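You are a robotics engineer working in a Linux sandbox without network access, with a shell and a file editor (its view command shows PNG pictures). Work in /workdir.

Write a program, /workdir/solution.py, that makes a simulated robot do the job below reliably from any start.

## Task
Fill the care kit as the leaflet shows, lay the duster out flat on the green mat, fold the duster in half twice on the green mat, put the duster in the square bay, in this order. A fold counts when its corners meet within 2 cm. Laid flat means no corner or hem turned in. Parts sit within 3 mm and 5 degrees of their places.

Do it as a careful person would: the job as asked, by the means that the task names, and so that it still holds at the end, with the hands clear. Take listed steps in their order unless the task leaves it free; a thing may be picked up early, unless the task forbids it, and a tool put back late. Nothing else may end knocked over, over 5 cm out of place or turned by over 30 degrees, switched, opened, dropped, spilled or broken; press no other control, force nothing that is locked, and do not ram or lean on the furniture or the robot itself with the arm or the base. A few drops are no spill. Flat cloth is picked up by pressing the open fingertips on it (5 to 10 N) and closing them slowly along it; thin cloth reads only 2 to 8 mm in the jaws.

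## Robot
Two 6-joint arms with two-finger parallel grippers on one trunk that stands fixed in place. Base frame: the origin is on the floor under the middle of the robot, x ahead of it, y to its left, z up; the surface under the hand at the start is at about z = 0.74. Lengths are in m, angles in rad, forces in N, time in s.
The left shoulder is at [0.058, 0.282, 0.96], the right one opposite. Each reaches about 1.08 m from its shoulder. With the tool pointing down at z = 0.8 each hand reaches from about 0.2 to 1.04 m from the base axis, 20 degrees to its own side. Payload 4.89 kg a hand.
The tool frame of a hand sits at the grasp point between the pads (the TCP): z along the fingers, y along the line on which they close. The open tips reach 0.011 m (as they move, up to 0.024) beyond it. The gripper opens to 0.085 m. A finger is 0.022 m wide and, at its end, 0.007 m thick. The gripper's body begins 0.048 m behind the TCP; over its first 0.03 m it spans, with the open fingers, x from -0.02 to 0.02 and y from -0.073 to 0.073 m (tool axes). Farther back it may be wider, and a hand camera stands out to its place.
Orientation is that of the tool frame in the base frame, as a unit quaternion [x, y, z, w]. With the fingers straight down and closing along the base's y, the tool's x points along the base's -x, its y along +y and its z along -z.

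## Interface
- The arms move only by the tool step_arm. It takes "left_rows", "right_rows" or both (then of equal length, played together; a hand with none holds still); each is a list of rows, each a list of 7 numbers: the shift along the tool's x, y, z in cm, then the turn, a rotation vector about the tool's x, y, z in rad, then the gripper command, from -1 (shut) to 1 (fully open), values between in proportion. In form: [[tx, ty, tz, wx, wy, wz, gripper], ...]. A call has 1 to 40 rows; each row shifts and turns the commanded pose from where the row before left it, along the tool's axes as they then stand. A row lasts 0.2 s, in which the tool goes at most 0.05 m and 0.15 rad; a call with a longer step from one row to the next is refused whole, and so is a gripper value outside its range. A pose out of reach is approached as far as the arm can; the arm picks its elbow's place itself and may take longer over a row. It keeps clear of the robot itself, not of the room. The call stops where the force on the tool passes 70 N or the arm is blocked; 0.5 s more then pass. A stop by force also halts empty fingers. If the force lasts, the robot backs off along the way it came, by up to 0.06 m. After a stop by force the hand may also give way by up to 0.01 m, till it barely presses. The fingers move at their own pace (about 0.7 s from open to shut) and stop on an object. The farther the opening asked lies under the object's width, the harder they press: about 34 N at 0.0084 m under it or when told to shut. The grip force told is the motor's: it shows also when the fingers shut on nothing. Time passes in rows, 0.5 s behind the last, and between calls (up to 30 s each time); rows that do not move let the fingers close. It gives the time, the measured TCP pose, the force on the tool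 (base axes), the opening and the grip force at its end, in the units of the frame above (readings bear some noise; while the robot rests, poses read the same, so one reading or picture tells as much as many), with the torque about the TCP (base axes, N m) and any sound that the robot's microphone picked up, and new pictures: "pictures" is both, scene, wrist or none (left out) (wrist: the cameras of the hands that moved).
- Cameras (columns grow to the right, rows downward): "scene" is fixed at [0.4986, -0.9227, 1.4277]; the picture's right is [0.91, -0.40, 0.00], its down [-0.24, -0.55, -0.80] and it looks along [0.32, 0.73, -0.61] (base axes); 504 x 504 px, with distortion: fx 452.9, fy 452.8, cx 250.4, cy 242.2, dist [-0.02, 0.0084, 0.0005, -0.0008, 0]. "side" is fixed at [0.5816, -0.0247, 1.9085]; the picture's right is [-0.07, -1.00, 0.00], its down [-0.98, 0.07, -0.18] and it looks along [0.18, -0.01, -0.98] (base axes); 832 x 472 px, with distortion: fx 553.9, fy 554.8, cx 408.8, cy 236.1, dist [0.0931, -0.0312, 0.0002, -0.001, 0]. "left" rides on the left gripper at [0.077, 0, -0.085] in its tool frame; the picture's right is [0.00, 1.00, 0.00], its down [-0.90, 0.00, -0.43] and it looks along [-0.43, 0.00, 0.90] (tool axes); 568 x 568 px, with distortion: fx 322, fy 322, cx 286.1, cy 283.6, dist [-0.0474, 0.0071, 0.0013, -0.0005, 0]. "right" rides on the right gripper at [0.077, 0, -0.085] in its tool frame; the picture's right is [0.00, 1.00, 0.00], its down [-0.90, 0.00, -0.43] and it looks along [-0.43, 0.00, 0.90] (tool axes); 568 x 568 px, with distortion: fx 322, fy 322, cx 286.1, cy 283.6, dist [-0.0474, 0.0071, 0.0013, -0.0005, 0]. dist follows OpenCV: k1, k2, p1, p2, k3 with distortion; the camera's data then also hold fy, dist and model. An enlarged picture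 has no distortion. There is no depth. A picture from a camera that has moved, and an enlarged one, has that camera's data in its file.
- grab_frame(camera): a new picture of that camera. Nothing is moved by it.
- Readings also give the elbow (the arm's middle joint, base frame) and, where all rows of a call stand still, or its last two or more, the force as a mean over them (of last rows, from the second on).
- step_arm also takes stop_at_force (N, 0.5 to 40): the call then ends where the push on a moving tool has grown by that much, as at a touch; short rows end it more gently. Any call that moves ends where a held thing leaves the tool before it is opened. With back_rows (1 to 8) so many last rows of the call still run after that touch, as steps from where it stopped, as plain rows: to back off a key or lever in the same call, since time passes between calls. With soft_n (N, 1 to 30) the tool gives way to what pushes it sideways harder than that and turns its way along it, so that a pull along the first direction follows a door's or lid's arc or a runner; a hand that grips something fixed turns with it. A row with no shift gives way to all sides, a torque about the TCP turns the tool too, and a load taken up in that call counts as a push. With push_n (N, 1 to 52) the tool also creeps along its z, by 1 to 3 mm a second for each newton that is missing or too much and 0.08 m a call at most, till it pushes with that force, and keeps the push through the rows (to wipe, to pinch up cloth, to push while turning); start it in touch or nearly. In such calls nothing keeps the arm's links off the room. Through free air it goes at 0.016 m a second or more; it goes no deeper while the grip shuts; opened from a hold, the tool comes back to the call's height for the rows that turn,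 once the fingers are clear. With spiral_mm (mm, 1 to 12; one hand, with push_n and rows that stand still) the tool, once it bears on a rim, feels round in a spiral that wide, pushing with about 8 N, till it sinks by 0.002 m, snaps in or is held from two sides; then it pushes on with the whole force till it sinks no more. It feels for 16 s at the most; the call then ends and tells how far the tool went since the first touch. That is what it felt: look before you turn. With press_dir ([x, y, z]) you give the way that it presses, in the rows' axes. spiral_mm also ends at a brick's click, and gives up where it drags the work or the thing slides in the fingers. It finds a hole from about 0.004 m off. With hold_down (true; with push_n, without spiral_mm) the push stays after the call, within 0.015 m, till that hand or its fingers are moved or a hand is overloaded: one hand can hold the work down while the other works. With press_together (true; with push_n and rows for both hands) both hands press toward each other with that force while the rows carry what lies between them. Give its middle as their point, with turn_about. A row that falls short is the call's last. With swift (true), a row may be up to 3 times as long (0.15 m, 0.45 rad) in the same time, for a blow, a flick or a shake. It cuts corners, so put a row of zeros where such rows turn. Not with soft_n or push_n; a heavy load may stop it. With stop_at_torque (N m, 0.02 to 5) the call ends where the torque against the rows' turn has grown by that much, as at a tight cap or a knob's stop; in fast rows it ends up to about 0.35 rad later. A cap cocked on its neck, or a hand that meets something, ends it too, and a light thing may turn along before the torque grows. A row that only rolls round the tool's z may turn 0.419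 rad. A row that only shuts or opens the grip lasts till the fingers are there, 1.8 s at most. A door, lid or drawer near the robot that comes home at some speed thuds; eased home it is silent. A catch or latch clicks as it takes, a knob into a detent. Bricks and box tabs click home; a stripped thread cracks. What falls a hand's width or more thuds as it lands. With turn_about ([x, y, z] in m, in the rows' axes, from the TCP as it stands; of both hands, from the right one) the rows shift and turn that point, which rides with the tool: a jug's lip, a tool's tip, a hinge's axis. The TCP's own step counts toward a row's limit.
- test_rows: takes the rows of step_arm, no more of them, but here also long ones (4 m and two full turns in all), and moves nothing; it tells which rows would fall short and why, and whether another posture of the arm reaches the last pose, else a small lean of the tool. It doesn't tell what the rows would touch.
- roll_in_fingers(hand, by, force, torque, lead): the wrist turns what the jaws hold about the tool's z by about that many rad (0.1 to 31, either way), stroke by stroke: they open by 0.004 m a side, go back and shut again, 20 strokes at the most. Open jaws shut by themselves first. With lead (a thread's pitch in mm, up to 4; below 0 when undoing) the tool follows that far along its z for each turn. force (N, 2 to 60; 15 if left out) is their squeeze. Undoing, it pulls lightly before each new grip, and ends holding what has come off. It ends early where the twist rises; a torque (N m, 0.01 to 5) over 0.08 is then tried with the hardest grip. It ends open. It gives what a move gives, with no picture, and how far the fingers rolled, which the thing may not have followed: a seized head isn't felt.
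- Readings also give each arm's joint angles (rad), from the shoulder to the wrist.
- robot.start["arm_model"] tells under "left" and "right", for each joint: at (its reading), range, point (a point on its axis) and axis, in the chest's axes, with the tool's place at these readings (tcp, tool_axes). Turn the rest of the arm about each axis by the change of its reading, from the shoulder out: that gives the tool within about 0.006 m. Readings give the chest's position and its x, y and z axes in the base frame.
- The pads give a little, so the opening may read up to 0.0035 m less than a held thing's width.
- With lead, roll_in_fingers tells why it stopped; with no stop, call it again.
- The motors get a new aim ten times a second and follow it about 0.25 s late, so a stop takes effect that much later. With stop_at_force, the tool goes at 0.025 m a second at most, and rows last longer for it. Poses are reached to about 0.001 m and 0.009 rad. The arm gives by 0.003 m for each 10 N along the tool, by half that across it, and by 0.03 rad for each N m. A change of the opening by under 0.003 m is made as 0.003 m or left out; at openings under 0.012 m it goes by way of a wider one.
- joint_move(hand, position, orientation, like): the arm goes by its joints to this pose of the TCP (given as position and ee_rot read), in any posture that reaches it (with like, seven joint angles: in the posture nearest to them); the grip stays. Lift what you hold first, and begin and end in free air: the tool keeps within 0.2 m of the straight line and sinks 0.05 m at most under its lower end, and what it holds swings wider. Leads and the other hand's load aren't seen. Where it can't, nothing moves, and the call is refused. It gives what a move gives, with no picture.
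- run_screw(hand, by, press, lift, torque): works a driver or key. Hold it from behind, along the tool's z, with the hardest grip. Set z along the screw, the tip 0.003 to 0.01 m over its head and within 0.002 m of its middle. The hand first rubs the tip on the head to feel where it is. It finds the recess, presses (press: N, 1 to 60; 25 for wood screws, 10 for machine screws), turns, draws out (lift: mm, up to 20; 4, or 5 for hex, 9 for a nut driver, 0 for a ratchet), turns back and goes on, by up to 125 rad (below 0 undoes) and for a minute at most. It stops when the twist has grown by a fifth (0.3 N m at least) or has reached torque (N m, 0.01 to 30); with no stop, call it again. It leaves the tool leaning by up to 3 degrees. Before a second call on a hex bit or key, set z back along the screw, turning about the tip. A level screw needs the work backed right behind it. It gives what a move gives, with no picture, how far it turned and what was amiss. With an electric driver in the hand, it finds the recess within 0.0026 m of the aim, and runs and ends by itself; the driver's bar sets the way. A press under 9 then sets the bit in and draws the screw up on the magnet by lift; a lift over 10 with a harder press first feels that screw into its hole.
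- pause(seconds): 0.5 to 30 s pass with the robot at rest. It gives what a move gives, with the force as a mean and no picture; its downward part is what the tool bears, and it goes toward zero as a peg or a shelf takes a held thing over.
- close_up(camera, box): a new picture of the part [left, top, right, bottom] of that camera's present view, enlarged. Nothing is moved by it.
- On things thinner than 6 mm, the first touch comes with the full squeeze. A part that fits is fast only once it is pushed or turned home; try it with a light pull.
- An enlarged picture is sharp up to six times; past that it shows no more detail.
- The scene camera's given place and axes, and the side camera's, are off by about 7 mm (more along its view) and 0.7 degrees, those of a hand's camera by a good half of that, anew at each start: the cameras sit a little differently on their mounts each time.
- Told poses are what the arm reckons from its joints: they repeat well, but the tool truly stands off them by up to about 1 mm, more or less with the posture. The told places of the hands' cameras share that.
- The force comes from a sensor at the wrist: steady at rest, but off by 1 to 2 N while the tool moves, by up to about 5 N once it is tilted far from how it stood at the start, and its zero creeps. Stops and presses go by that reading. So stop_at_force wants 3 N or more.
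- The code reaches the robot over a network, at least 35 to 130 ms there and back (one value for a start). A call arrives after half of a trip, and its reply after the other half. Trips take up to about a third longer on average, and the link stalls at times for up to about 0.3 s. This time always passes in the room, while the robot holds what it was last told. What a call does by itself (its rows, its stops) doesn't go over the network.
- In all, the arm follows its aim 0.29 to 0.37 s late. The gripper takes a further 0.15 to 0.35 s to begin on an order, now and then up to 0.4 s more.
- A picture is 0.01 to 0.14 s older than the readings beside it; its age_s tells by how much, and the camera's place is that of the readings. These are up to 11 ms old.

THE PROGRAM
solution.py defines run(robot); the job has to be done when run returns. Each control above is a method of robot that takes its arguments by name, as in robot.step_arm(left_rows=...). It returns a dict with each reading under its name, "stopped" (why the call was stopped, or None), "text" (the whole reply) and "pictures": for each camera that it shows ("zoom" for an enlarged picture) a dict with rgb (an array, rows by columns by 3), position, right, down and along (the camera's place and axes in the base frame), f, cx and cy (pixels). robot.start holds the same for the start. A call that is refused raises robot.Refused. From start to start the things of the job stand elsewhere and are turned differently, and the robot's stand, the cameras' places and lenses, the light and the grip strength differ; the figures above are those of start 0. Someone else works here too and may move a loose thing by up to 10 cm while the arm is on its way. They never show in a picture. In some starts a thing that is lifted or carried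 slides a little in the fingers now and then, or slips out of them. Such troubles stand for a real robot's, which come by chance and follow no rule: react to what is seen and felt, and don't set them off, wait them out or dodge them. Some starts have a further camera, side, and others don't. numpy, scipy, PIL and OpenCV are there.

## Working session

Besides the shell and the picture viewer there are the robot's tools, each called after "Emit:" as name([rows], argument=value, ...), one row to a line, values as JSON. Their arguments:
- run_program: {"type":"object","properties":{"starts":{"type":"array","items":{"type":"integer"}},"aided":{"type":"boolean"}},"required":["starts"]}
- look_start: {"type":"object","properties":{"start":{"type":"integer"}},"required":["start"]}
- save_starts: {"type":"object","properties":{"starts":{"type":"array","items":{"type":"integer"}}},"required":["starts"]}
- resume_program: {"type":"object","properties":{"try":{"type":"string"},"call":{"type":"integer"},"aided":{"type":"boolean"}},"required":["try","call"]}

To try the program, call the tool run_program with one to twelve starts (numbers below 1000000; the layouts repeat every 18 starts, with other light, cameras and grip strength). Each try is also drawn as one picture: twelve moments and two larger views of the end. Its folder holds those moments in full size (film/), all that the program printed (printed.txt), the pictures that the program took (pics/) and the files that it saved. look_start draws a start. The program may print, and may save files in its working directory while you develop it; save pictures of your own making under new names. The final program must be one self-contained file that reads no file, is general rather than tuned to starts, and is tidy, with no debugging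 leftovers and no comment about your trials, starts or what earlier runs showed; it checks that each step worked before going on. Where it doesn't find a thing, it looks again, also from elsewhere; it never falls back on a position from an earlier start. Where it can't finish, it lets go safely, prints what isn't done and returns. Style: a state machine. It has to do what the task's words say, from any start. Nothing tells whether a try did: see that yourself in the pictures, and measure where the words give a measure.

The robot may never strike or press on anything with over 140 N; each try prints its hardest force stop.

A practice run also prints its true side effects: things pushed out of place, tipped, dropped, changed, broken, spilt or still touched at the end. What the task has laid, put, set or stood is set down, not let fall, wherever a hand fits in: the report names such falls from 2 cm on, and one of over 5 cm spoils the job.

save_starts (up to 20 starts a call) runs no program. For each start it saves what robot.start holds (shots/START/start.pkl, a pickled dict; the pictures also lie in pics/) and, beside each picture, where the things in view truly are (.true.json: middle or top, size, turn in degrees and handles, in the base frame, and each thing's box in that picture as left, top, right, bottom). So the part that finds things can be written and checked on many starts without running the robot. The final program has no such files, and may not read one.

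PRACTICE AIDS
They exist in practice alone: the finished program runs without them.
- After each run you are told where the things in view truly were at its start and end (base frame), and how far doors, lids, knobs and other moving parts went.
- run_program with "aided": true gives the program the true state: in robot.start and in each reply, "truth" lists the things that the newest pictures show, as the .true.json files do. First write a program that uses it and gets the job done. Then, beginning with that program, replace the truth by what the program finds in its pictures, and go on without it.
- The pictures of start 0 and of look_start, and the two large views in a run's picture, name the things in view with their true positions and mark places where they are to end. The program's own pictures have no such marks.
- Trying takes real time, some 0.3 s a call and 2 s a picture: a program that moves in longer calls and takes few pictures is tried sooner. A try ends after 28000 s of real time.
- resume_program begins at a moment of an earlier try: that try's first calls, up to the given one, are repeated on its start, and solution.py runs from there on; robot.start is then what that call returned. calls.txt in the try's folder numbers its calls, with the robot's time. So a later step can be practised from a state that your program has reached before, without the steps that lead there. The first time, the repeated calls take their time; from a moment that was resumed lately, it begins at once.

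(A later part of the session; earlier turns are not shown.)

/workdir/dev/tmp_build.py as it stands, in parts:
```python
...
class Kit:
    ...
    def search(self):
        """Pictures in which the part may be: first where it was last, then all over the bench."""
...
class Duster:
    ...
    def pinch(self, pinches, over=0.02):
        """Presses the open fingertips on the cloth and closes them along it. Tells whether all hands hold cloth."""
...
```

```bash
cd /workdir; cat src/q_cloth.py src/e_shape.py
```

```text
# ---------------------------------------------------------------- handling the duster

# Where the fingertips are to meet, along which line they close, and from what opening.
# With stay, the hand follows so that the finger that closing points to stays in its place.
Pinch = namedtuple("Pinch", "xy closing gap stay", defaults=(0.0,))


def reach_at(height):
    """How far from its foot an upright hand reaches with its TCP so high over the bench."""
    return np.interp(height, (0.03, 0.13, 0.33, 0.43), (0.912, 0.895, 0.835, 0.775))


class Duster:
    """Finding, pinching, carrying and letting go of the duster. Places are those of the fingertips."""

    def __init__(self, station):
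        self.station, self.arms = station, station.arms
        self.yaw = dict.fromkeys(HANDS, 0.0)
        self.shape = self.expected = None

    # ---- looking

    def find(self):
        """Looks for the duster, first where it is expected, and keeps its whole outline."""
        station = self.station
        places = [station.on_mat(*place) for place in ((0.06, 0.3), (0.0, 0.0), (0.0, -0.35), (0.0, 0.5))]
        for place in [self.expected] * (self.expected is not None) + places:
            shape = self.outline([self.look_at(place)])
            if shape.found and len(shape.unseen):
                place = shape.unseen.mean(0)
                shape = self.outline(shape.views + [self.look_at(place, np.pi / 2 * (place[0] > shape.middle[0]))])
            if shape.found:
                self.shape, self.expected = shape, shape.middle
                return shape
        raise Trouble("the duster is not to be seen")

    def outline(self, views):
        return Shape(views, Plan(self.station.on_mat(0.06, 0.0), 0.32, 0.75, 0.002))

    def look_at(self, xy, turned=0.0):
        hand = HANDS[int(xy[1] < 0)]
        return self.station.look(hand, (max(xy[0], 0.7), xy[1] + SIDE[hand] * 0.02), 0.33, -SIDE[hand] * turned)

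    def look_at_corners(self):
        """Adds a view from straight above each corner, in which a raised corner does not pass for a flat one."""
        views, divide = list(self.shape.views), max(self.shape.middle[1], self.station.mat[1] - 0.15)
        for corner in sorted(self.shape.box_corners(), key=lambda corner: corner.xy[1]):
            hand = HANDS[int(corner.xy[1] < divide)]
            views.append(self.station.look(hand, corner.xy + 0.077 * corner.inward, 0.15, bearing(corner.inward)))
        shape = self.outline(views)
        self.shape = shape if shape.found else self.find()
        return self.shape

    def far_curls(self):
        """How high the far left and the far right corner stand."""
        shape = self.shape
        aslant = self.station.look(HANDS[int(shape.middle[1] < 0)], shape.middle + (0.09, 0.0), 0.16)
        return [shape.curl(corner, aslant) for corner in shape.box_corners()[::3]]

    # ---- handling

    def tips(self, hand):
        return self.arms.place(hand) + self.arms.turn(hand).apply(tip_reach(self.arms.gap[hand]) * UP)

    def aim(self, hand, xy, height, trail=(0.0, 0.0), gap=SHUT, level=False, **options):
        """Fingertips to a place, pointing toward trail, and leaning outward as far as they must to reach it.

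        With level they lean outward only in the way that keeps both fingertips equally low.
        """
        out = np.asarray(xy[:2]) - 0.24 * np.asarray(trail) - ARM_FOOT[hand]
        way = heading(self.yaw[hand]) if level else unit(out)
        share, most = way @ unit(out), 0.6 if level else 0.95
        more = max(norm(out) - reach_at(height + 0.025), 0) / 0.22 * share / max(share ** 2, 0.05)
        turn = leaning(trail + np.clip(more, -most, most) * way) * tool(self.yaw[hand])
        low_edge = 0.011 * abs(turn.apply((1, 0, 0))[2])
        return Aim(lifted(xy, height + low_edge) - turn.apply(tip_reach(gap) * UP), turn, gap, **options)

    def face(self, hand, xy, closing, inward=None):
        """Sets the hand's yaw so that it closes along a line, if it can with its camera on the side away from inward."""
        ahead = across(closing)
        inward = heading(-SIDE[hand] * 0.6) if inward is None else inward
        yaw = bearing(ahead if ahead @ inward > 0 else -ahead)
        self.yaw[hand] = unwound(hand, xy, yaw if abs(roll_of(hand, xy, yaw)) < MOST_ROLL else yaw + np.pi)

    def holds(self, hand):
        return self.arms.gap[hand] == SHUT and self.arms.width(hand) > 0.0007

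    def pinch(self, pinches, over=0.02):
        """Presses the open fingertips on the cloth and closes them along it. Tells whether all hands hold cloth."""
        arms = self.arms
        if len(pinches) == 1:
            (hand, pinch), = pinches.items()
            self.face(hand, pinch.xy, pinch.closing)
            self.station.make_room(hand, pinch.xy)
        else:
            for hand, other in zip(HANDS, HANDS[::-1]):
                self.face(hand, pinches[hand].xy, pinches[hand].closing, pinches[other].xy - pinches[hand].xy)
            self.station.rest(*HANDS)
        if not arms.travel({h: self.aim(h, p.xy, over, gap=p.gap, level=True) for h, p in pinches.items()}):
            return False
        arms.together({h: [self.aim(h, p.xy, 0.003, gap=p.gap, level=True, speed=CREEP)] for h, p in pinches.items()},
                      stop_at_force=4)
        arms.together({h: [Aim(rows=2)] for h in pinches}, push_n=9)
        arms.together({h: self.stroke(h, p) for h, p in pinches.items()}, push_n=9)
        return all(map(self.holds, pinches))

    def stroke(self, hand, pinch):
        """Aims that shut the fingers slowly."""
        way = pinch.gap - 0.013
        shift = np.append((pinch.stay * way / 2 + 0.0005) * pinch.closing, 0.0)
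        return [Aim(self.arms.place(hand) + share * shift, gap=pinch.gap - share * way)
                for share in (0.25, 0.5, 0.75, 1.0)] + [Aim(gap=SHUT, rows=2)]

    def carry(self, ways, **options):
        """Leads the fingertips along ways, lists of (xy, height). Tells whether the cloth is still held."""
        return self.follow({h: [self.aim(h, *point, **options) for point in way] for h, way in ways.items()})

    def follow(self, paths):
        return self.arms.together(paths) and all(self.holds(h) and self.arms.reached(h, paths[h][-1]) for h in paths)

    def let_go(self, hands, gap=0.036, floor=0.004):
        """Lowers the hands until they touch or are at floor, opens them and lifts them. The duster stays on the bench."""
        arms = self.arms
        here = {h: self.tips(h) for h in hands}
        outside = self.station.on_mat(self.station.edge + 0.05, 0.0)[0] - min(place[0] for place in here.values())
        if outside > 0 and any(map(self.holds, hands)):
            arms.together({h: [self.aim(h, here[h], 0.12, speed=CARRY),
                               self.aim(h, here[h] + (outside + 0.14, 0.0, 0.0), 0.12, speed=CARRY)] for h in hands})
            here = {h: self.tips(h) for h in hands}
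        if any(place[2] > BENCH_Z + floor + 0.025 for place in here.values()):
            arms.together({h: [self.aim(h, here[h], floor + 0.025, level=True, speed=CARRY)] for h in hands})
        arms.together({h: [self.aim(h, here[h], floor, level=True, speed=CREEP)] for h in hands}, stop_at_force=3)
        arms.together({h: [Aim(gap=gap)] for h in hands})
        arms.together({h: [Aim(arms.place(h) + rise * UP, speed=speed) for rise, speed in ((0.02, 0.05), (0.07, CARRY))]
                       for h in hands})

    def slide(self, ways, gap=SHUT, turn=0.0):
        """Presses the fingertips on the cloth and slides it over the mat, along ways that are lists of places."""
        arms = self.arms
        if arms.travel({h: self.aim(h, way[0], 0.03, gap=gap) for h, way in ways.items()}):
            arms.together({h: [self.aim(h, way[0], 0.001, gap=gap, speed=CREEP)] for h, way in ways.items()}, stop_at_force=3)
            paths = {h: [Aim(rows=2)] for h in ways}
            for hand, way in ways.items():
                step, height = turn / (len(way) - 1), self.tips(hand)[2] - BENCH_Z
                for xy in way[1:]:
                    self.yaw[hand] += step
                    paths[hand].append(self.aim(hand, xy, height, gap=gap, speed=0.04, rows=int(abs(step) / 0.1)))
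            arms.together(paths, push_n=4)
        arms.together({h: [Aim(arms.place(h) + 0.06 * UP, speed=CARRY)] for h in ways})

    def slide_by_both(self, ways, turn=0.0):
        """The same with both hands, their cameras facing each other."""
        self.station.rest(*HANDS)
        for hand, other in zip(HANDS, HANDS[::-1]):
            inward = ways[other][0] - ways[hand][0]
            self.face(hand, ways[hand][0], across(inward), inward)
        self.slide(ways, turn=turn)

    def loosen(self, hands):
        self.arms.together({h: [Aim(gap=max(0.016, self.arms.width(h) + 0.01))] for h in hands})

    def slip_off(self, hands):
        """Opens the leaning fingers a little and draws them back off the cloth."""
        arms = self.arms
        self.loosen(hands)
        back = {h: -0.03 * arms.turn(h).apply(UP) for h in hands}
        arms.together({h: [Aim(arms.place(h) + back[h], speed=0.04),
                           Aim(lifted(self.tips(h) + back[h], 0.12), tool(self.yaw[h]))] for h in hands})

    def brush(self, corner):
        """Skims outward over a corner with the shut fingers, which turns it back if it stands up."""
        hand = min(HANDS, key=lambda h: stretch_of(h, corner.xy))
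        start, end = corner.xy + 0.045 * corner.inward, corner.xy - 0.006 * corner.inward
        self.face(hand, corner.xy, corner.inward)
        self.station.make_room(hand, corner.xy)
        if self.arms.travel({hand: self.aim(hand, start, 0.02)}):
            self.arms.move(hand, *(self.aim(hand, xy, 0.004, speed=CREEP) for xy in (start, end)), stop_at_force=4)
        self.arms.move(hand, Aim(self.arms.place(hand) + 0.04 * UP, speed=CARRY))

    def shake(self, hand):
        swing = 100 * self.arms.turn(hand).inv().apply((0.0, 0.1, 0.0))
        rows = [[*(way * swing).tolist(), 0, 0, 0, -1] for way in (1, -1) * 3]
        self.arms.reading = self.arms.robot.step_arm(**{hand + "_rows": rows}, swift=True)

    def pull_taut(self):
        """Moves the hands apart until the cloth pulls. Gives half their distance."""
        def half():
            return (self.tips("left") - self.tips("right"))[1] / 2

        way = min(0.205 - half(), 0.06)
        self.arms.together({h: [Aim(self.arms.place(h) + (0, SIDE[h] * way, 0), speed=CREEP / 2)] for h in HANDS},
                           stop_at_force=3)
        return half() - 0.003


# ---------------------------------------------------------------- the duster's outline

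# A pointed place of the outline: its angle, and the direction in which the cloth lies from it.
# A flat one is where two straight edges would meet squarely; cut is how far the cloth stays short of that.
Tip = namedtuple("Tip", "xy angle inward flat cut", defaults=(False, 0.0))
STEP = 0.002


def is_yellow(view):
    red, blue = view.tone @ RED, view.tone @ BLUE
    return (red + 0.3 * blue < -0.07) & (blue < 0.04) & (red > -0.26) & (red < 0.17)


class Shape:
    """The duster as seen from above. Of several views, the steepest has the say at each place."""

    def __init__(self, views, plan):
        points = lifted(plan.xy, 0.003)
        votes, seen = np.zeros((2, *plan.xy.shape[:2]))
        for view in views:
            weight = view.sees(points) / (0.05 + norm(plan.xy - view.place[:2])) ** 4
            votes += weight * (view.at(view.pixels(points), is_yellow(view).astype(np.float32)) - 0.49)
            seen += weight
        mask = largest(morph(morph(votes > 0, cv2.MORPH_CLOSE, 1), cv2.MORPH_OPEN, 1))
        mask = ndimage.binary_fill_holes(mask)
        self.views = views
        self.area = mask.sum() * plan.cell ** 2 / DUSTER_SIDE ** 2
        self.found = self.area > 0.03
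        if self.found:
            self.unseen = plan.xy[morph(mask, cv2.MORPH_DILATE, 3) & (seen == 0)]
            self.middle = plan.xy[mask].mean(0)
            self.outline = self.even_outline(plan.outline(mask))
            self.length = max(self.span_from(xy) for xy in self.outline[::2])
            self.pose, self.half = self.fit_box()
            self.flaw = self.gap_to(placed(box_outline(*self.half, 25, trim=0.025)[0], self.pose)).max()
            self.open = self.area > 0.84 and self.flaw < 0.022
            self.tips = self.find_corners()
            self.tips += [tip for tip in (self.box_corners() if self.open else self.find_tips())
                          if all(norm(tip.xy - corner.xy) > 0.03 for corner in self.tips)]

    @staticmethod
    def even_outline(border):
        """The border, smoothed and with evenly spaced points."""
        border = ndimage.gaussian_filter1d(border, 1.0, axis=0, mode="wrap")
        closed = np.vstack([border, border[:1]])
        run = np.append(0, np.cumsum(norm(np.diff(closed, axis=0))))
        return np.column_stack([np.interp(np.arange(0, run[-1], STEP), run, axis) for axis in closed.T])

    def angles(self, arm):
        """At each point of the outline: the inner angle between the points so far on and back, and its middle."""
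        on, back = (np.roll(self.outline, way * int(arm / STEP), 0) - self.outline for way in (-1, 1))
        start = np.arctan2(on[:, 1], on[:, 0])
        angle = (np.arctan2(back[:, 1], back[:, 0]) - start) % (2 * np.pi)
        return angle, start + angle / 2

    def find_tips(self):
        sharp = self.angles(0.014)[0]
        angle, middle = self.angles(0.028)
        both = sharp + angle
        peaks = (both == ndimage.minimum_filter1d(both, 21, mode="wrap")) & (both < np.radians(295))
        return [Tip(self.outline[i], angle[i], heading(middle[i])) for i in np.flatnonzero(peaks)]

    def edge_lines(self, way):
        """For each point of the outline, the line through a stretch further on or back: middle, direction, scatter."""
        steps = np.arange(9, 41)
        stretch = self.outline[(np.arange(len(self.outline))[:, None] + way * steps) % len(self.outline)]
        middle = stretch.mean(1)
        direction = unit(np.einsum("k,nkj->nj", steps - steps.mean(), stretch))
        return middle, direction, np.einsum("nkj,nj->nk", stretch - middle[:, None], across(direction)).std(1)

    def find_corners(self):
        (a, on, rough_on), (b, back, rough_back) = self.edge_lines(1), self.edge_lines(-1)
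        angle = np.arctan2(np.sum(across(on) * back, -1), np.sum(on * back, -1))
        meet = a + on * (np.sum((b - a) * across(back), -1) / np.minimum(np.sum(on * across(back), -1), -0.1))[:, None]
        rough = np.maximum(rough_on, rough_back)
        flaw = np.abs(angle - np.pi / 2) / 0.3 + rough / 0.002 + norm(meet - self.outline) / 0.01
        good = (np.abs(angle - np.pi / 2) < 0.27) & (rough < 0.0022) & (norm(meet - self.outline) < 0.022)
        peaks = good & (flaw == ndimage.minimum_filter1d(np.where(good, flaw, np.inf), 41, mode="wrap"))
        return [Tip(meet[i], angle[i], unit(on[i] + back[i]), True, self.gap_to(meet[i])) for i in np.flatnonzero(peaks)]

    def span_from(self, xy):
        return norm(self.outline - xy).max()

    def gap_to(self, points):
        return norm(np.asarray(points)[..., None, :] - self.outline).min(-1)

    def fit_box(self):
        """The rectangle that the outline follows: its pose and its half sides."""
        centre, size, degrees = cv2.minAreaRect(self.outline.astype(np.float32))
        yaw = wrap(np.radians(degrees), np.pi / 2)
        size = size if abs(wrap(np.radians(degrees) - yaw, np.pi)) < 0.1 else size[::-1]

        def misses(s):
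            return np.max(np.abs(placed(self.outline - s[:2], (0, 0, -s[2]))) - s[3:], axis=1)

        box = least_squares(misses, [*centre, yaw, *np.divide(size, 2)], loss="cauchy", f_scale=0.003, x_scale=0.001).x
        return box[:3], box[3:]

    def box_corners(self):
        places = placed(self.half * np.array([(1, 1), (-1, 1), (-1, -1), (1, -1)]), self.pose)
        return [Tip(xy, np.pi / 2, unit(self.pose[:2] - xy), True, self.gap_to(xy)) for xy in places]

    def nearest(self, xy):
        return self.outline[np.argmin(norm(self.outline - xy))]

    def curl(self, corner, aslant):
        """How high a corner stands: in a view from over the cloth, a raised tip seems to reach farther out."""
        def extent(view):
            xy = Plan(corner.xy, 0.035, 0.035, 0.0005).xy.reshape(-1, 2)
            cloth = view.at(view.pixels(lifted(xy)), is_yellow(view).astype(np.float32)) > 0.5
            return np.sort(np.where(cloth, (corner.xy - xy) @ corner.inward, -0.035))[-60]

        steep = min(self.views, key=lambda view: norm(view.place[:2] - corner.xy))
        slant = (aslant.place[:2] - corner.xy) @ corner.inward / (aslant.place[2] - BENCH_Z)
        return (extent(aslant) - extent(steep)) / slant

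    def ridges(self):
        """How much of a folded duster's top is dark, fine lines, in square metres: the edges of a flap cast such."""
        plan = Plan((0.0, 0.0), *(self.half - 0.016), 0.001)
        points, areas = lifted(placed(plan.xy, self.pose), 0.008), []
        for view in self.views:
            light = view.tones_at(points) @ LIGHT
            dark = ndimage.gaussian_filter(light, 4) - ndimage.gaussian_filter(light, 1) > 0.04
            areas.append(np.sum(dark & morph(view.sees(points), cv2.MORPH_ERODE, 6)) * plan.cell ** 2)
        return np.median(areas)

    def lies_within(self, pose, half):
        return (np.abs(placed(self.outline - pose[:2], (0, 0, -pose[2]))) < half).all()
```

```bash
cd /workdir; cat src/r_spread.py; cat dev/f1.py; python3 dev/f1.py 074
```

```text
# ---------------------------------------------------------------- spreading the duster

HANG = 0.315
DRAWING_OUT = ((0.27, HANG - 0.02), (0.26, HANG - 0.05), (0.035, 0.055), (0.0, 0.025), (0.0, 0.012))
CLEAN_CUT = 0.0085

# What was last done to the duster, and where the fingers left it.
Lay = namedtuple("Lay", "kind held")


class Spreading:
    """The states that lay the duster out flat on the mat."""

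    def __init__(self, duster):
        self.duster, self.station = duster, duster.station
        self.then = None
        self.chance = np.random.default_rng(0)
        self.forget()

    def forget(self):
        self.last = Lay(None, [])
        self.pair = None
        self.rounds = self.misses = self.idle = 0
        self.best_area = 0.0
        self.smoothed, self.cures, self.stretches = False, 0, 0
        self.flat = False

    @property
    def home(self):
        """Where the middle of the flat duster is to be: on the mat, and in reach of both hands."""
        return self.station.on_mat(-0.025, np.clip(-0.25 * self.station.mat[1], -0.02, 0.02))

    # ---- states

    def survey(self):
        """Looks at the duster and decides what it needs."""
        self.rounds += 1
        if self.rounds > V.get('rounds', 45):
            raise Trouble("the duster cannot be laid flat")
        shape = self.duster.find()
        if not self.smoothed and self.trailing_hem(shape):
            return self.smooth
        if shape.open:
            aslant, shape = shape, self.duster.look_at_corners()
            turned = self.turned_corners(shape)
            if self.is_flat(shape, aslant) and (self.cures or not turned) and self.stretches < 2:
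                return self.stretch
            cures = (self.brush_corners, self.untuck, self.brush_corners)[:3 if self.is_square(shape, 0.02) else 1]
            if turned and self.cures < len(cures):
                self.cures += 1
                return cures[self.cures - 1]
        self.idle = 0 if shape.open or shape.area > self.best_area + 0.04 else self.idle + (self.misses != 1)
        self.best_area = max(self.best_area, shape.area)
        cost, self.pair = self.best_pair(shape)
        if self.last.kind == "corner" and cost > 2.5:
            cost, self.pair = min((cost, self.pair), self.diagonal(shape), key=lambda option: option[0])
        return self.lay_by_hem if cost < (7.0 if self.last.kind else 2.5) and self.idle < 3 else self.lay_by_corner

    def smooth(self):
        """Slides the duster back by the hem that trailed, which draws out what the fingers left of a ridge."""
        left, right = self.trailing_hem(self.duster.shape)
        middle, along = (left.xy + right.xy) / 2, unit(left.xy - right.xy)
        way = np.sign(middle[0] - self.duster.shape.middle[0])
        start = middle + 0.013 * way * across(along)
        end = np.array([way * max(way * self.home[0] + 0.135, way * start[0] + 0.035), self.home[1]])
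        self.duster.slide_by_both({h: [start + SIDE[h] * 0.115 * along, end + (0, SIDE[h] * 0.115)] for h in HANDS})
        self.smoothed = True
        return self.survey

    def brush_corners(self):
        for corner in self.turned_corners(self.duster.shape):
            self.duster.brush(corner)
        return self.survey

    def untuck(self):
        """Slides a corner out over the edge of the bench and back: the edge peels open what is folded under."""
        duster, station = self.duster, self.station
        shape = duster.shape
        ahead, left = max(self.turned_corners(shape), key=lambda corner: corner.cut).xy - shape.middle
        if ahead > 0:
            self.turn_round(np.sign(left))
            shape = duster.find()
        if shape.open:
            pose = np.append(station.on_mat(station.edge + 0.078, self.home[1] - station.mat[1]), station.mat[2])
            duster.slide_by_both({h: [placed((-0.062, SIDE[h] * 0.11), at) for at in (shape.pose, pose)] for h in HANDS})
            duster.slide_by_both({h: [placed((x, SIDE[h] * 0.11), pose) for x in (0.125, 0.235)] for h in HANDS})
        self.last = Lay("slide", [])
        return self.survey

    def turn_round(self, way):
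        """Turns the flat duster by a quarter turn, to the left or to the right."""
        pose, shares = self.duster.shape.pose, np.linspace(0.0, 1.0, 7)
        turn = way * np.pi / 2 - pose[2]
        poses = [np.append(pose[:2] + share * (self.home - pose[:2]) + (0.0, 0.04 * np.sin(np.pi * share)), pose[2] + share * turn)
                 for share in shares]
        self.duster.slide_by_both({h: [placed(SIDE[h] * np.array([way * 0.11, 0.11]), at) for at in poses] for h in HANDS}, turn)
        self.last, self.stretches = Lay("slide", []), 0

    def stretch(self):
        """Pulls the last wrinkles out of both side hems, so that the halves will be equal."""
        duster = self.duster
        ahead, corners = heading(duster.shape.pose[2]), duster.shape.box_corners()
        for pair in (corners[:2], corners[2:]):
            duster.slide_by_both({hand: [corner.xy + 0.026 * corner.inward - way * np.sign(corner.inward @ ahead) * ahead
                                         for way in (0.0, 0.012)] for hand, corner in zip(HANDS, pair)})
        self.flat = duster.find().open and self.is_square(duster.look_at_corners(), 0.014, 0.14)
        self.stretches += 1
        return self.then if self.flat else self.survey

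    def lay_by_corner(self):
        """Hangs the duster from one tip and draws it out sideways: its far end is then a true corner."""
        duster = self.duster
        hand, tip = min(((h, t) for h in HANDS for t in duster.shape.tips), key=lambda pick: self.tip_cost(*pick))
        pinch = self.hem_pinch(tip, heading(-SIDE[hand])) if tip.flat else self.nip(tip)
        side, x = SIDE[hand], self.home[0] - 0.01
        start = max(self.home[1] - 0.11, -0.13) if hand == "left" else self.home[1] + 0.25
        done = duster.pinch({hand: pinch}, over=0.04) and duster.carry({hand: [(pinch.xy, 0.1)]})
        if done:
            self.station.rest(HANDS[hand == "left"])
            duster.yaw[hand] = -side * 0.5
            done = duster.carry({hand: [((x, start + side * 0.25), 0.3), ((x, start + side * 0.17), 0.44)]})
        if done:
            duster.shake(hand)
            duster.expected = np.array([x, start + side * 0.19])
            done = duster.carry({hand: [((x, start), 0.40), ((x, start + side * 0.03), 0.33), ((x, start + side * 0.38), 0.02)]})
            self.best_area = 0.0
        return self.finish("corner", [hand], done)

    def lay_by_hem(self):
        """Hangs the duster from two tips and draws it out over the mat, with the same face up."""
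        duster, shape, (left, right) = self.duster, self.duster.shape, self.pair
        along = unit(left.xy - right.xy)
        clean = self.is_hem(shape, left, right)
        pinches = {hand: self.pinch_at(tip, -SIDE[hand] * along) for hand, tip in zip(HANDS, self.pair)}
        half = norm(pinches["left"].xy - pinches["right"].xy) / 2 - (0.001 if clean else 0.008)
        ahead = np.sign(across(along) @ (shape.middle - left.xy))

        def both(*points):
            y = self.home[1] if clean else max(self.home[1] + 0.01, self.station.mat[1] - 0.125 + half)
            return {h: [((self.home[0] + ahead * x, y + SIDE[h] * half), height) for x, height in points] for h in HANDS}

        done = duster.pinch(pinches) and duster.carry({h: [(p.xy, 0.08)] for h, p in pinches.items()})
        if done:
            for hand, pinch in pinches.items():
                yaw = duster.yaw[hand] - wrap(bearing(along) - np.pi / 2)
                yaw -= wrap(yaw, np.pi / 2) * bool(pinch.stay)
                duster.yaw[hand] = np.clip(yaw, -2.7, 2.7)
            duster.expected = self.home
            done = duster.carry(both((0.0, 0.25), (-0.08, HANG)))
        if done:
            half = half if clean else duster.pull_taut()
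            end = 0.145 if clean or ahead > 0 else 0.12
            done = duster.carry(both(*((end - back, height) for back, height in DRAWING_OUT)))
        return self.finish("hem", HANDS, done)

    def finish(self, kind, hands, done):
        if done:
            self.last = Lay(kind, [self.duster.tips(hand)[:2] for hand in hands])
            self.smoothed, self.cures, self.stretches = False, 0, 0
        self.misses = 0 if done else self.misses + 1
        self.duster.let_go(hands)
        return self.survey

    # ---- judging

    def trailing_hem(self, shape):
        """The left and right corner of the hem that trailed in the last lay, if the duster lies nearly open."""
        if len(self.last.held) == 2 and shape.area > 0.78:
            for left, right, _ in self.pairs(shape):
                if (left.xy[1] - right.xy[1] > 0.26 and self.is_hem(shape, left, right)
                        and not self.was_held(left) and not self.was_held(right)):
                    return left, right
        return None

    def turned_corners(self, shape):
        return [tip for tip in shape.tips if tip.cut > CLEAN_CUT] if shape.open else []

    def was_held(self, tip):
        return any(norm(xy - tip.xy) < 0.08 for xy in self.last.held)

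    def is_square(self, shape, flaw, half=0.143):
        return shape.open and shape.half.min() > half and shape.flaw < flaw and shape.lies_within(self.station.mat, MAT_SIDE / 2)

    def is_flat(self, shape, aslant):
        """A corner that looks short from above but whole from aslant is not turned in: it curls up a little."""
        return self.is_square(shape, 0.016) and all(tip.cut < 0.014 and aslant.gap_to(tip.xy) < 0.006 for tip in self.turned_corners(shape))

    @staticmethod
    def is_hem(shape, left, right):
        """Whether two tips are flat corners with a whole, straight hem between them."""
        return (left.flat and right.flat and abs(norm(left.xy - right.xy) - 0.295) < 0.015
                and shape.gap_to(np.linspace(left.xy, right.xy, 11)[1:-1]).max() < 0.015)

    # ---- planning

    def awkwardness(self, hand, tip):
        """What speaks against this hand taking this tip: the reach, and the tray beside the mat."""
        xy = tip.xy + 0.025 * tip.inward
        return max(stretch_of(hand, xy) - 0.92, 0) / 0.01 + max(self.station.mat[1] - 0.17 - xy[1], 0) / 0.005

    def luck(self):
        """A little chance, so that what has failed is not repeated for ever."""
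        return self.chance.random() * min(self.misses + self.idle, 3)

    def tip_cost(self, hand, tip):
        """Far ends of the duster are likely to be corners; the one that trailed last is a clean one."""
        far = norm(tip.xy - self.last.held[0]) if self.last.kind == "corner" else self.duster.shape.span_from(tip.xy)
        return (0.05 * max(tip.angle - 1.6, 0) - far + 0.03 * self.awkwardness(hand, tip)
                + 0.08 * (hand == "right") + 0.02 * self.luck())

    def pairs(self, shape):
        """The pairs of tips, left one first, that the hands can take together, and how awkward that is."""
        for left in shape.tips:
            for right in shape.tips:
                hem = left.xy - right.xy
                if norm(hem) > 0.21 and hem[1] > -0.2 * norm(hem):
                    room = room_between([tip.xy + 0.03 * tip.inward for tip in (left, right)])
                    if room > 0.12:
                        yield left, right, (self.awkwardness("left", left) + self.awkwardness("right", right)
                                            + 0.8 * abs(unit(hem)[0]) + 0.5 * self.luck())

    def best_pair(self, shape):
        """The two tips that are most like the ends of one hem, and how unlike they are."""
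        options = [(np.inf, None)]
        for left, right, cost in self.pairs(shape):
            hem = left.xy - right.xy
            sides = (shape.outline - left.xy) @ across(unit(hem))
            cost += max((norm(hem) - 0.302) / 0.008, (0.29 - norm(hem)) / 0.025, 0) + min(sides.max(), -sides.min()) / 0.04
            for tip, way in ((left, -unit(hem)), (right, unit(hem))):
                if tip.flat:
                    cost += min(abs(np.arccos(tip.inward @ way) - np.pi / 4) / 0.4, 1.0) + 20 * max(tip.cut - CLEAN_CUT, 0)
                elif shape.span_from(tip.xy) > 0.32 and shape.span_from(tip.xy) > shape.length - 0.012:
                    cost += 0.6
                else:
                    cost += 1.0 + min(abs(tip.angle - np.pi / 2) / 0.5, 1.5)
            if self.was_held(left) and self.was_held(right):
                cost += 3.0
            options.append((cost, (left, right)))
        return min(options, key=lambda option: option[0])

    def diagonal(self, shape):
        """The two ends of the drawn-out duster. Laid from these it is a triangle, whose point is a third corner."""
        options = [(2.5 + cost + (shape.length - norm(left.xy - right.xy)) / 0.02 + max(0.32 - shape.length, 0) / 0.01,
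                    (left, right)) for left, right, cost in self.pairs(shape)]
        return min(options + [(np.inf, None)], key=lambda option: option[0])

    def pinch_at(self, tip, toward):
        """How one end of a hem is taken. A way that has missed, or has taken two layers, is not tried twice."""
        shape = self.duster.shape
        way = 0 if shape.open else (self.misses + self.idle) % 3
        if abs(tip.angle - np.pi / 2) > 0.4:
            return self.nip(tip)
        if way == 2:
            return Pinch(shape.nearest(tip.xy) + 0.01 * tip.inward, tip.inward, 0.032)
        return self.hem_pinch(tip, -toward if way else toward)

    def nip(self, tip):
        """A small pinch that takes a tip and little else."""
        more = 0.005 * (self.misses % 3)
        return Pinch(tip.xy + (0.014 + more) * tip.inward, tip.inward, 0.04 + more)

    def hem_pinch(self, tip, toward):
        """A pinch across that edge of a square tip which runs most nearly toward.

        On the open duster it spares the very corner, which would keep a bend.
        """
        shape, gap = self.duster.shape, 0.036 + 0.005 * (self.misses % 3)
        side = np.sign(across(tip.inward) @ toward) or 1.0
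        edge = heading(bearing(tip.inward) + side * tip.angle / 2)
        foot = shape.nearest(tip.xy + (0.034 if shape.open else 0.014) * edge)
        inward = -side * across(edge)
        return Pinch(foot + (gap / 2 + 0.006) * inward, inward, gap, 0.95)
import re,sys,glob,ast
import numpy as np
np.set_printoptions(linewidth=200,suppress=True)
for run in sys.argv[1:]:
 for d in sorted(glob.glob('/workdir/runs/%s_*'%run),key=lambda d:int(d.split('start')[1])):
    L=open(d+'/log.txt').read().split('\n'); flat=last=None; P=None
    for l in L:
        if l.startswith('SHAPE'):
            K=np.array(ast.literal_eval(l.split('corners')[1].strip())); box=re.search(r'box (\[.*?\]) \[([\d.]+), ([\d.]+)\] flaw (\d+) cuts (\[.*?\])',l)
            if len(K): last=(K,ast.literal_eval(box.group(1)),float(box.group(2)),float(box.group(3)),box.group(4),box.group(5))
        if l.startswith('pinch('): P=l; flat=last
        if l.startswith('check_strip') and flat is not None and P:
            K0=flat[0]; pl=[np.array(ast.literal_eval(m)) for m in re.findall(r'(?:left|right):\((\[.*?\])',P)]; out=[]
            if len(pl)<2: continue
            for s,p in zip((1,-1),pl):
                ii=[i for i in np.argsort(-s*K0[:,1])[:2]]; ii.sort(key=lambda i:-K0[i,0]); far,near=ii
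                dl=(np.linalg.norm(K0[far,:2]-p)-np.linalg.norm(K0[near,:2]-p))*1000; dd=(last[0][far]-last[0][near])*1000
                out.append('%s len %.0f far-near %+.0f z0 %d,%d -> dx %+.0f dy(out) %+.0f dz %+.0f'%('LR'[s<0],1000*np.linalg.norm(K0[far,:2]-K0[near,:2]),dl,round(1000*(K0[far,2]-.741)),round(1000*(K0[near,2]-.741)),-dd[0],s*dd[1],dd[2]))
            print(d.split('start')[1],'yaw %+.3f'%flat[1][2],' | '.join(out),'| strip',last[2],last[3],last[4],last[5]); P=None
120 yaw -0.020 L len 285 far-near +2 z0 12,2 -> dx +5 dy(out) -4 dz -6 | R len 294 far-near -6 z0 0,0 -> dx -8 dy(out) +14 dz -1 | strip 146.0 294.0 3 [5, 3, 2, 3]
121 yaw +0.032 L len 289 far-near -9 z0 5,9 -> dx +4 dy(out) +2 dz -16 | R len 294 far-near +0 z0 0,4 -> dx -2 dy(out) +4 dz -6 | strip 148.0 296.0 3 [3, 4, 3, 3]
122 yaw +0.010 L len 288 far-near -4 z0 2,2 -> dx +2 dy(out) +3 dz -3 | R len 289 far-near +4 z0 0,2 -> dx +3 dy(out) -3 dz -2 | strip 147.0 299.0 3 [4, 5, 11, 4]
123 yaw +0.034 L len 287 far-near -4 z0 5,12 -> dx +5 dy(out) +0 dz -14 | R len 287 far-near +3 z0 0,13 -> dx +6 dy(out) +9 dz -15 | strip 149.0 297.0 2 [2, 3, 2, 4]
124 yaw +0.020 L len 292 far-near -6 z0 3,0 -> dx -4 dy(out) +10 dz -1 | R len 293 far-near +3 z0 0,0 -> dx +1 dy(out) -6 dz -1 | strip 147.0 298.0 3 [4, 1, 3, 2]
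125 yaw -0.019 L len 290 far-near +10 z0 0,9 -> dx +10 dy(out) -7 dz -7 | R len 289 far-near +3 z0 2,11 -> dx +1 dy(out) +15 dz -10 | strip 147.0 296.0 5 [3, 3, 6, 9]
126 yaw -0.021 L len 291 far-near +1 z0 0,0 -> dx +1 dy(out) -6 dz +0 | R len 294 far-near -7 z0 4,0 -> dx -2 dy(out) +6 dz -2 | strip 146.0 291.0 3 [3, 5, 4, 4]
127 yaw +0.043 L len 289 far-near -1 z0 3,0 -> dx -3 dy(out) +4 dz -7 | R len 280 far-near +5 z0 13,2 -> dx +6 dy(out) -4 dz -1 | strip 147.0 296.0 3 [6, 3, 3, 2]
128 yaw +0.006 L len 288 far-near -3 z0 6,0 -> dx -1 dy(out) +4 dz -5 | R len 292 far-near +5 z0 0,0 -> dx +5 dy(out) -4 dz +0 | strip 148.0 297.0 3 [3, 3, 3, 3]
129 yaw -0.027 L len 282 far-near -1 z0 10,6 -> dx +8 dy(out) -1 dz -8 | R len 292 far-near -5 z0 0,8 -> dx -2 dy(out) +5 dz -10 | strip 148.0 295.0 3 [4, 3, 5, 3]
130 yaw +0.004 L len 291 far-near +2 z0 3,4 -> dx +3 dy(out) -4 dz -4 | R len 289 far-near +5 z0 8,7 -> dx +3 dy(out) +8 dz -9 | strip 148.0 299.0 2 [4, 3, 8, 2]
131 yaw -0.028 L len 290 far-near -0 z0 4,6 -> dx +2 dy(out) -3 dz -9 | R len 294 far-near +1 z0 0,1 -> dx -0 dy(out) +3 dz -1 | strip 148.0 296.0 3 [4, 3, 2, 4]
```

```bash
cd /workdir; ls runs | sed 's/_.*//' | sort | uniq -c | tail -20; cat > dev/f1b.py <<'E'
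import re,sys,glob,ast
import numpy as np
np.set_printoptions(linewidth=200,suppress=True,precision=2)
R=[]
for run in sys.argv[1:]:
 for d in sorted(glob.glob('/workdir/runs/%s_*'%run),key=lambda d:int(d.split('start')[1])):
    try: L=open(d+'/log.txt').read().split('\n')
    except: continue
    flat=last=None; P=None
    for l in L:
        if l.startswith('SHAPE'):
            K=np.array(ast.literal_eval(l.split('corners')[1].strip())); box=re.search(r'box (\[.*?\]) \[([\d.]+), ([\d.]+)\] flaw (\d+) cuts (\[.*?\])',l)
            if len(K): last=(K,ast.literal_eval(box.group(1)))
        if l.startswith('pinch('): P=l; flat=last
        if l.startswith('check_strip') and flat is not None and P:
            K0=flat[0]; pl=[np.array(ast.literal_eval(m)) for m in re.findall(r'(?:left|right):\((\[.*?\])',P)]
            if len(pl)<2: continue
            o=np.argsort(-K0[:,1]); fl,nl=sorted(o[:2],key=lambda i:-K0[i,0]); fr,nr=sorted(o[2:],key=lambda i:-K0[i,0]); K=last[0]
            side=((K0[fl,1]-K0[nl,1])+(K0[fr,1]-K0[nr,1]))/2*1000
            hem=-((K0[fl,0]-K0[fr,0])+(K0[nl,0]-K0[nr,0]))/2*1000
            pin=-(pl[0][0]-pl[1][0])*1000
            anti=((K[fl,1]-K[nl,1])+(K[fr,1]-K[nr,1]))/2*1000; sym=((K[fl,1]-K[nl,1])-(K[fr,1]-K[nr,1]))/2*1000
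            sym0=((K0[fl,1]-K0[nl,1])-(K0[fr,1]-K0[nr,1]))/2*1000
            mv=(K[:,1].mean()-K0[:,1].mean())*1000
            R.append([side,hem,pin,mv,sym0,anti,sym]); print(run,d.split('start')[1],'yaw*300 %+.0f side %+.0f hem %+.0f pin %+.0f move %+.0f sym0 %+.0f -> anti %+.1f sym %+.1f'%(300*flat[1][2],side,hem,pin,mv,sym0,anti,sym)); P=None
R=np.array(R); R=R[np.abs(R[:,5])<20]
A=np.c_[R[:,[0,1,3]],np.ones(len(R))]; c=np.linalg.lstsq(A,R[:,5],rcond=None)[0]; print('anti ~ side,hem,move,1',c,'sd',R[:,5].std(),'->',(A@c-R[:,5]).std(),len(R))
print(np.corrcoef(R.T))
E
python3 dev/f1b.py 059 060 061 062 063 064 065 066 067 068 069 070 071 072 073 074
```

```text
      1 055
      1 056
      1 057
      1 058
      1 059
     12 060
     12 061
      1 062
      1 063
      1 064
      1 065
      1 066
      1 067
      1 068
      1 069
      1 070
      1 071
      1 072
      1 073
     12 074
060 97 yaw*300 +11 side +16 hem +9 pin +7 move +2 sym0 -4 -> anti +4.0 sym +0.0
060 99 yaw*300 +13 side +14 hem +11 pin +10 move -1 sym0 -2 -> anti +2.0 sym +1.0
060 100 yaw*300 +7 side +9 hem +5 pin +3 move -7 sym0 -2 -> anti +2.5 sym -0.5
060 101 yaw*300 -1 side +1 hem -2 pin +0 move -1 sym0 +7 -> anti -1.0 sym +3.0
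060 102 yaw*300 -0 side +3 hem -5 pin -7 move -3 sym0 -5 -> anti +5.0 sym +1.0
060 103 yaw*300 +11 side +8 hem +7 pin +11 move +1 sym0 -6 -> anti +1.5 sym +0.5
060 104 yaw*300 -6 side -8 hem -2 pin -2 move +3 sym0 -3 -> anti -2.0 sym +1.0
060 105 yaw*300 +6 side +5 hem +3 pin +2 move -3 sym0 +0 -> anti +1.0 sym +2.0
060 106 yaw*300 -1 side +3 hem -4 pin -2 move -2 sym0 -4 -> anti +1.5 sym -0.5
060 107 yaw*300 +2 side -3 hem +4 pin +6 move +2 sym0 -1 -> anti -2.5 sym +0.5
061 109 yaw*300 -2 side -2 hem -4 pin -3 move +1 sym0 -1 -> anti -1.0 sym +0.0
061 109 yaw*300 +5 side +5 hem +2 pin +4 move +5 sym0 -5 -> anti +1.0 sym +3.0
061 111 yaw*300 -14 side -13 hem -14 pin -11 move -7 sym0 +1 -> anti +0.5 sym +1.5
061 111 yaw*300 -5 side +0 hem -7 pin -5 move -8 sym0 -1 -> anti -1.0 sym +0.0
061 113 yaw*300 +11 side +14 hem +12 pin +7 move -1 sym0 +2 -> anti +2.5 sym +0.5
061 113 yaw*300 -14 side -21 hem -15 pin -8 move -9 sym0 -3 -> anti -6.5 sym +0.5
061 115 yaw*300 -0 side +3 hem -7 pin -9 move +5 sym0 +4 -> anti +5.0 sym +1.0
061 115 yaw*300 -4 side -8 hem -5 pin +2 move +6 sym0 -1 -> anti -5.0 sym +1.0
061 117 yaw*300 +1 side -2 hem +2 pin +7 move -46 sym0 +1 -> anti -5.0 sym +6.0
061 117 yaw*300 -12 side -18 hem -14 pin -6 move -8 sym0 -4 -> anti -4.5 sym +2.5
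061 119 yaw*300 -3 side -5 hem -1 pin -1 move +0 sym0 -1 -> anti -4.5 sym -1.5
061 119 yaw*300 +6 side +13 hem +1 pin -4 move -3 sym0 -2 -> anti +5.0 sym +2.0
074 120 yaw*300 -6 side -18 hem -7 pin -1 move -13 sym0 +4 -> anti -9.0 sym +5.0
074 121 yaw*300 +10 side +12 hem +11 pin +5 move -5 sym0 +1 -> anti -1.0 sym +3.0
074 122 yaw*300 +3 side +5 hem +7 pin +2 move -4 sym0 +0 -> anti +3.0 sym +0.0
074 123 yaw*300 +10 side +6 hem +15 pin +11 move +0 sym0 +2 -> anti -4.5 sym +4.5
074 124 yaw*300 +6 side +12 hem +5 pin -1 move +3 sym0 +4 -> anti +8.0 sym +2.0
074 125 yaw*300 -6 side -12 hem -1 pin +4 move +10 sym0 +1 -> anti -11.0 sym +4.0
074 126 yaw*300 -6 side -12 hem -6 pin -1 move -6 sym0 +3 -> anti -6.0 sym +0.0
074 127 yaw*300 +13 side +17 hem +10 pin +5 move +10 sym0 -2 -> anti +4.0 sym +0.0
074 128 yaw*300 +2 side +3 hem -0 pin -4 move +0 sym0 +1 -> anti +4.0 sym -0.0
074 129 yaw*300 -8 side -13 hem -12 pin -9 move +4 sym0 +0 -> anti -3.0 sym +2.0
074 130 yaw*300 +1 side -1 hem +6 pin +5 move +1 sym0 +0 -> anti -6.0 sym +2.0
074 131 yaw*300 -8 side -8 hem -3 pin -3 move -4 sym0 +2 -> anti -3.0 sym -0.0
anti ~ side,hem,move,1 [ 0.63 -0.51  0.03 -0.86] sd 4.401262008383047 -> 1.7695426570467754 34
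[[ 1.    0.81  0.54  0.21 -0.11  0.75 -0.18]
 [ 0.81  1.    0.86  0.15  0.03  0.31  0.05]
 [ 0.54  0.86  1.   -0.01 -0.05 -0.05  0.21]
 [ 0.21  0.15 -0.01  1.   -0.09  0.23 -0.4 ]
 [-0.11  0.03 -0.05 -0.09  1.   -0.18  0.38]
 [ 0.75  0.31 -0.05  0.23 -0.18  1.   -0.39]
 [-0.18  0.05  0.21 -0.4   0.38 -0.39  1.  ]]
```

```bash
cd /workdir; cat >> dev/f1b.py <<'E'
for cols in ([0,1,2],[0,2],[0,1],[1,2]):
    A=R[:,cols]; c=np.linalg.lstsq(A,R[:,5],rcond=None)[0]; print(cols,c,(A@c-R[:,5]).std())
print('pin-hem',(R[:,2]-R[:,1]).std(), 'side-hem',(R[:,0]-R[:,1]).std(), np.corrcoef(R[:,2]-R[:,1],R[:,0]-R[:,1])[0,1], np.corrcoef(R[:,2]-R[:,1],R[:,0])[0,1])
E
python3 dev/f1b.py 060 061 074 | tail -5; grep -h "SHAPE\|^pinch(" runs/074_start120/log.txt | tail -12 | cut -c1-330
```

```text
[0, 1, 2] [ 0.52 -0.12 -0.4 ] 1.5743298023147085
[0, 2] [ 0.48 -0.49] 1.6152288657351155
[0, 1] [ 0.63 -0.51] 1.7871012670513757
[1, 2] [ 0.83 -0.97] 3.0791672427511005
pin-hem 3.8994631872590984 side-hem 5.958496158477258 -0.4977291812900399 -0.7774206184187598
SHAPE 6  area 0.947 open 0.99 top 0.755 box [0.7874, -0.0446, 0.0007] [291.0, 289.0] flaw 7 cuts [6, 6, 2, 11] D [278, 287, 284, 287, 412, 391] corners [[0.641, 0.103, 0.742], [0.643, -0.175, 0.741], [0.93, -0.191, 0.741], [0.925, 0.096, 0.753]]
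SHAPE 6 c area 0.945 open 0.99 top 0.755 box [0.7872, -0.0447, 0.0007] [291.0, 289.0] flaw 9 cuts [4, 4, 7, 6] D [278, 287, 284, 287, 412, 391] corners [[0.641, 0.103, 0.742], [0.643, -0.175, 0.741], [0.93, -0.191, 0.741], [0.925, 0.096, 0.753]]
SHAPE 7  area 0.942 open 0.97 top 0.753 box [0.8011, -0.0346, -0.024] [290.0, 289.0] flaw 4 cuts [5, 4, 1, 9] D [280, 289, 285, 294, 413, 399] corners [[0.659, 0.115, 0.743], [0.648, -0.165, 0.741], [0.941, -0.187, 0.741], [0.944, 0.102, 0.753]]
SHAPE 7 c area 0.941 open 0.97 top 0.753 box [0.8008, -0.0347, -0.0198] [290.0, 289.0] flaw 5 cuts [4, 5, 6, 8] D [280, 289, 285, 294, 413, 399] corners [[0.659, 0.115, 0.743], [0.648, -0.165, 0.741], [0.941, -0.187, 0.741], [0.944, 0.102, 0.753]]
pinch({left:([0.7997, 0.0956],[0.9998, -0.0198],0.04,0),right:([0.7986, -0.1645],[0.9998, -0.0198],0.04,0)}) -> True
SHAPE 8  area 0.489 open 0.52 top 0.753 box [0.6966, -0.0472, 0.0228] [146.0, 295.0] flaw 4 cuts [5, 3, 3, 7] D [286, 296, 9, 16, 300, 282] corners [[0.626, 0.101, 0.747], [0.625, -0.185, 0.742], [0.633, -0.199, 0.741], [0.621, 0.097, 0.741]]
SHAPE 8 c area 0.486 open 0.52 top 0.753 box [0.6963, -0.0476, 0.0195] [146.0, 294.0] flaw 3 cuts [5, 3, 2, 3] D [286, 296, 9, 16, 300, 282] corners [[0.626, 0.101, 0.747], [0.625, -0.185, 0.742], [0.633, -0.199, 0.741], [0.621, 0.097, 0.741]]
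SHAPE 9  area 0.490 open 0.5 top 0.753 box [0.765, -0.0683, 0.0183] [297.0, 146.0] flaw 3 cuts [1, 5, 9, 8] D [281, 293, 8, 17, 296, 278] corners [[0.909, 0.004, 0.747], [0.628, 0.005, 0.742], [0.613, -0.003, 0.741], [0.906, 0.009, 0.741]]
SHAPE 10  area 0.259 open 0.27 top 0.765 box [0.729, -0.0715, 0.0002] [152.0, 150.0] flaw 3 cuts [5, 5, 6, 2] D [11, 22, 6, 17, 18, 11] corners [[0.787, -0.003, 0.742], [0.789, 0.005, 0.75], [0.803, -0.004, 0.75], [0.784, 0.002, 0.741]]
SHAPE 10 c area 0.250 open 0.27 top 0.765 box [0.7286, -0.0722, 0.0062] [149.0, 147.0] flaw 1 cuts [3, 8, 6, 2] D [11, 22, 6, 17, 18, 11] corners [[0.787, -0.003, 0.742], [0.789, 0.005, 0.75], [0.803, -0.004, 0.75], [0.784, 0.002, 0.741]]
SHAPE 11  area 0.262 open 0.27 top 0.766 box [0.7427, -0.3725, -0.0119] [149.0, 154.0] flaw 2 cuts [1, 1, 6, 5] D [12, 25, 9, 11, 18, 16] corners [[0.673, -0.311, 0.748], [0.667, -0.305, 0.757], [0.673, -0.296, 0.758], [0.667, -0.317, 0.746]]
SHAPE 11 c area 0.251 open 0.27 top 0.766 box [0.7413, -0.3726, -0.0266] [146.0, 151.0] flaw 2 cuts [1, 3, 4, 4] D [12, 25, 9, 11, 18, 16] corners [[0.673, -0.311, 0.748], [0.667, -0.305, 0.757], [0.673, -0.296, 0.758], [0.667, -0.317, 0.746]]
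```

```bash
cd /workdir; cat dev/lib.py; cat dev/t6.py | head -40; ls runs/074_start120 | head -40; ls runs/074_start120/pics | head -5
```

```text
import glob,os,pickle,json,time,sys
for _f in sorted(glob.glob('/workdir/src/[a-y]_*.py')): exec(compile(open(_f).read(),_f,'exec'))
np.set_printoptions(precision=4,suppress=True,linewidth=200)
def tile(ims,cols,out='/workdir/dev/m.png',H=None):
    ims=[np.clip(i,0,255).astype(np.uint8) for i in ims]
    if H: ims=[cv2.resize(i,(int(i.shape[1]*H/i.shape[0]),H),interpolation=cv2.INTER_AREA) for i in ims]
    h=max(i.shape[0] for i in ims); ims=[np.pad(i,((0,h-i.shape[0]),(0,0),(0,0))) for i in ims]
    rows=[np.hstack(ims[i:i+cols]) for i in range(0,len(ims),cols)]
    W=max(r.shape[1] for r in rows)
    cv2.imwrite(out,np.vstack([np.pad(r,((0,0),(0,W-r.shape[1]),(0,0))) for r in rows])[:,:,::-1])
import re,ast
def picfile(run,n):
    L=[int(m) for m in re.findall(r'#(\d+) pic',open('/workdir/runs/%s/log.txt'%run).read())]
    F=[f for f in sorted(glob.glob('/workdir/runs/%s/pics/*.png'%run),key=lambda f:int(os.path.basename(f).split('_')[0])) if not os.path.basename(f).startswith('000') and 'zoom' not in f]
    return F[L.index(n)]
def load(run,n):
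    f=picfile(run,n); p=json.load(open(f[:-3]+'json')); p['rgb']=cv2.imread(f)[:,:,::-1]; h=f.split('_')[-1][:-4]
    txt=open('/workdir/runs/%s/log.txt'%run).read()
    cal='/workdir/runs/%s/cal.pkl'%run
    if os.path.exists(cal):
        C=pickle.load(open(cal,'rb')); return View(p,mount=C['mount'][h],bench=C['bench'][h])
    M=[ast.literal_eval(m) for m in re.findall(r'fit_mat.*-> (.*)',txt)]
    rgb=cv2.imread(picfile(run,3 if h=='left' else 10))[:,:,::-1].astype(np.float32)
    return View(p,mount=np.array(M[h=='right'][1]),bench=np.median(tones(rgb[is_wood(rgb)]),0))
exec(open('/workdir/dev/lib.py').read())
for run in sys.argv[2:]:
  for d in sorted(glob.glob('/workdir/runs/%s_*'%run),key=lambda d:int(d.split('start')[1])):
    L=open(d+'/log.txt').read().split('\n'); name=d.split('/')[-1]; out=[]
    for i,l in enumerate(L):
        if re.match(sys.argv[1],l):
            ns=[]
            for k in range(i-1,0,-1):
                m=re.search(r'#(\d+) pic',L[k])
                if m: ns.append(int(m.group(1)))
                if re.match(r'\w+\(\)',L[k]) : break
            vs=[load(name,n) for n in ns[::-1]]; s=Shape(vs,Plan((0.8,0),0.32,0.75,0.002))
            out.append('%s n%d %.0f'%(l[6:9],len(vs),s.ridges()*1e6))
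    print(name,out)
cal.pkl
calls.txt
film
film.png
log.txt
pics
printed.txt
s00.png
s01.png
s02.png
s03.png
s04.png
s05.png
s06.png
s07.png
s08.png
s09.png
s10.png
s11.png
solution.py
z00.png
z01.png
000_left.json
000_left.png
000_right.json
000_right.png
000_scene.json
```

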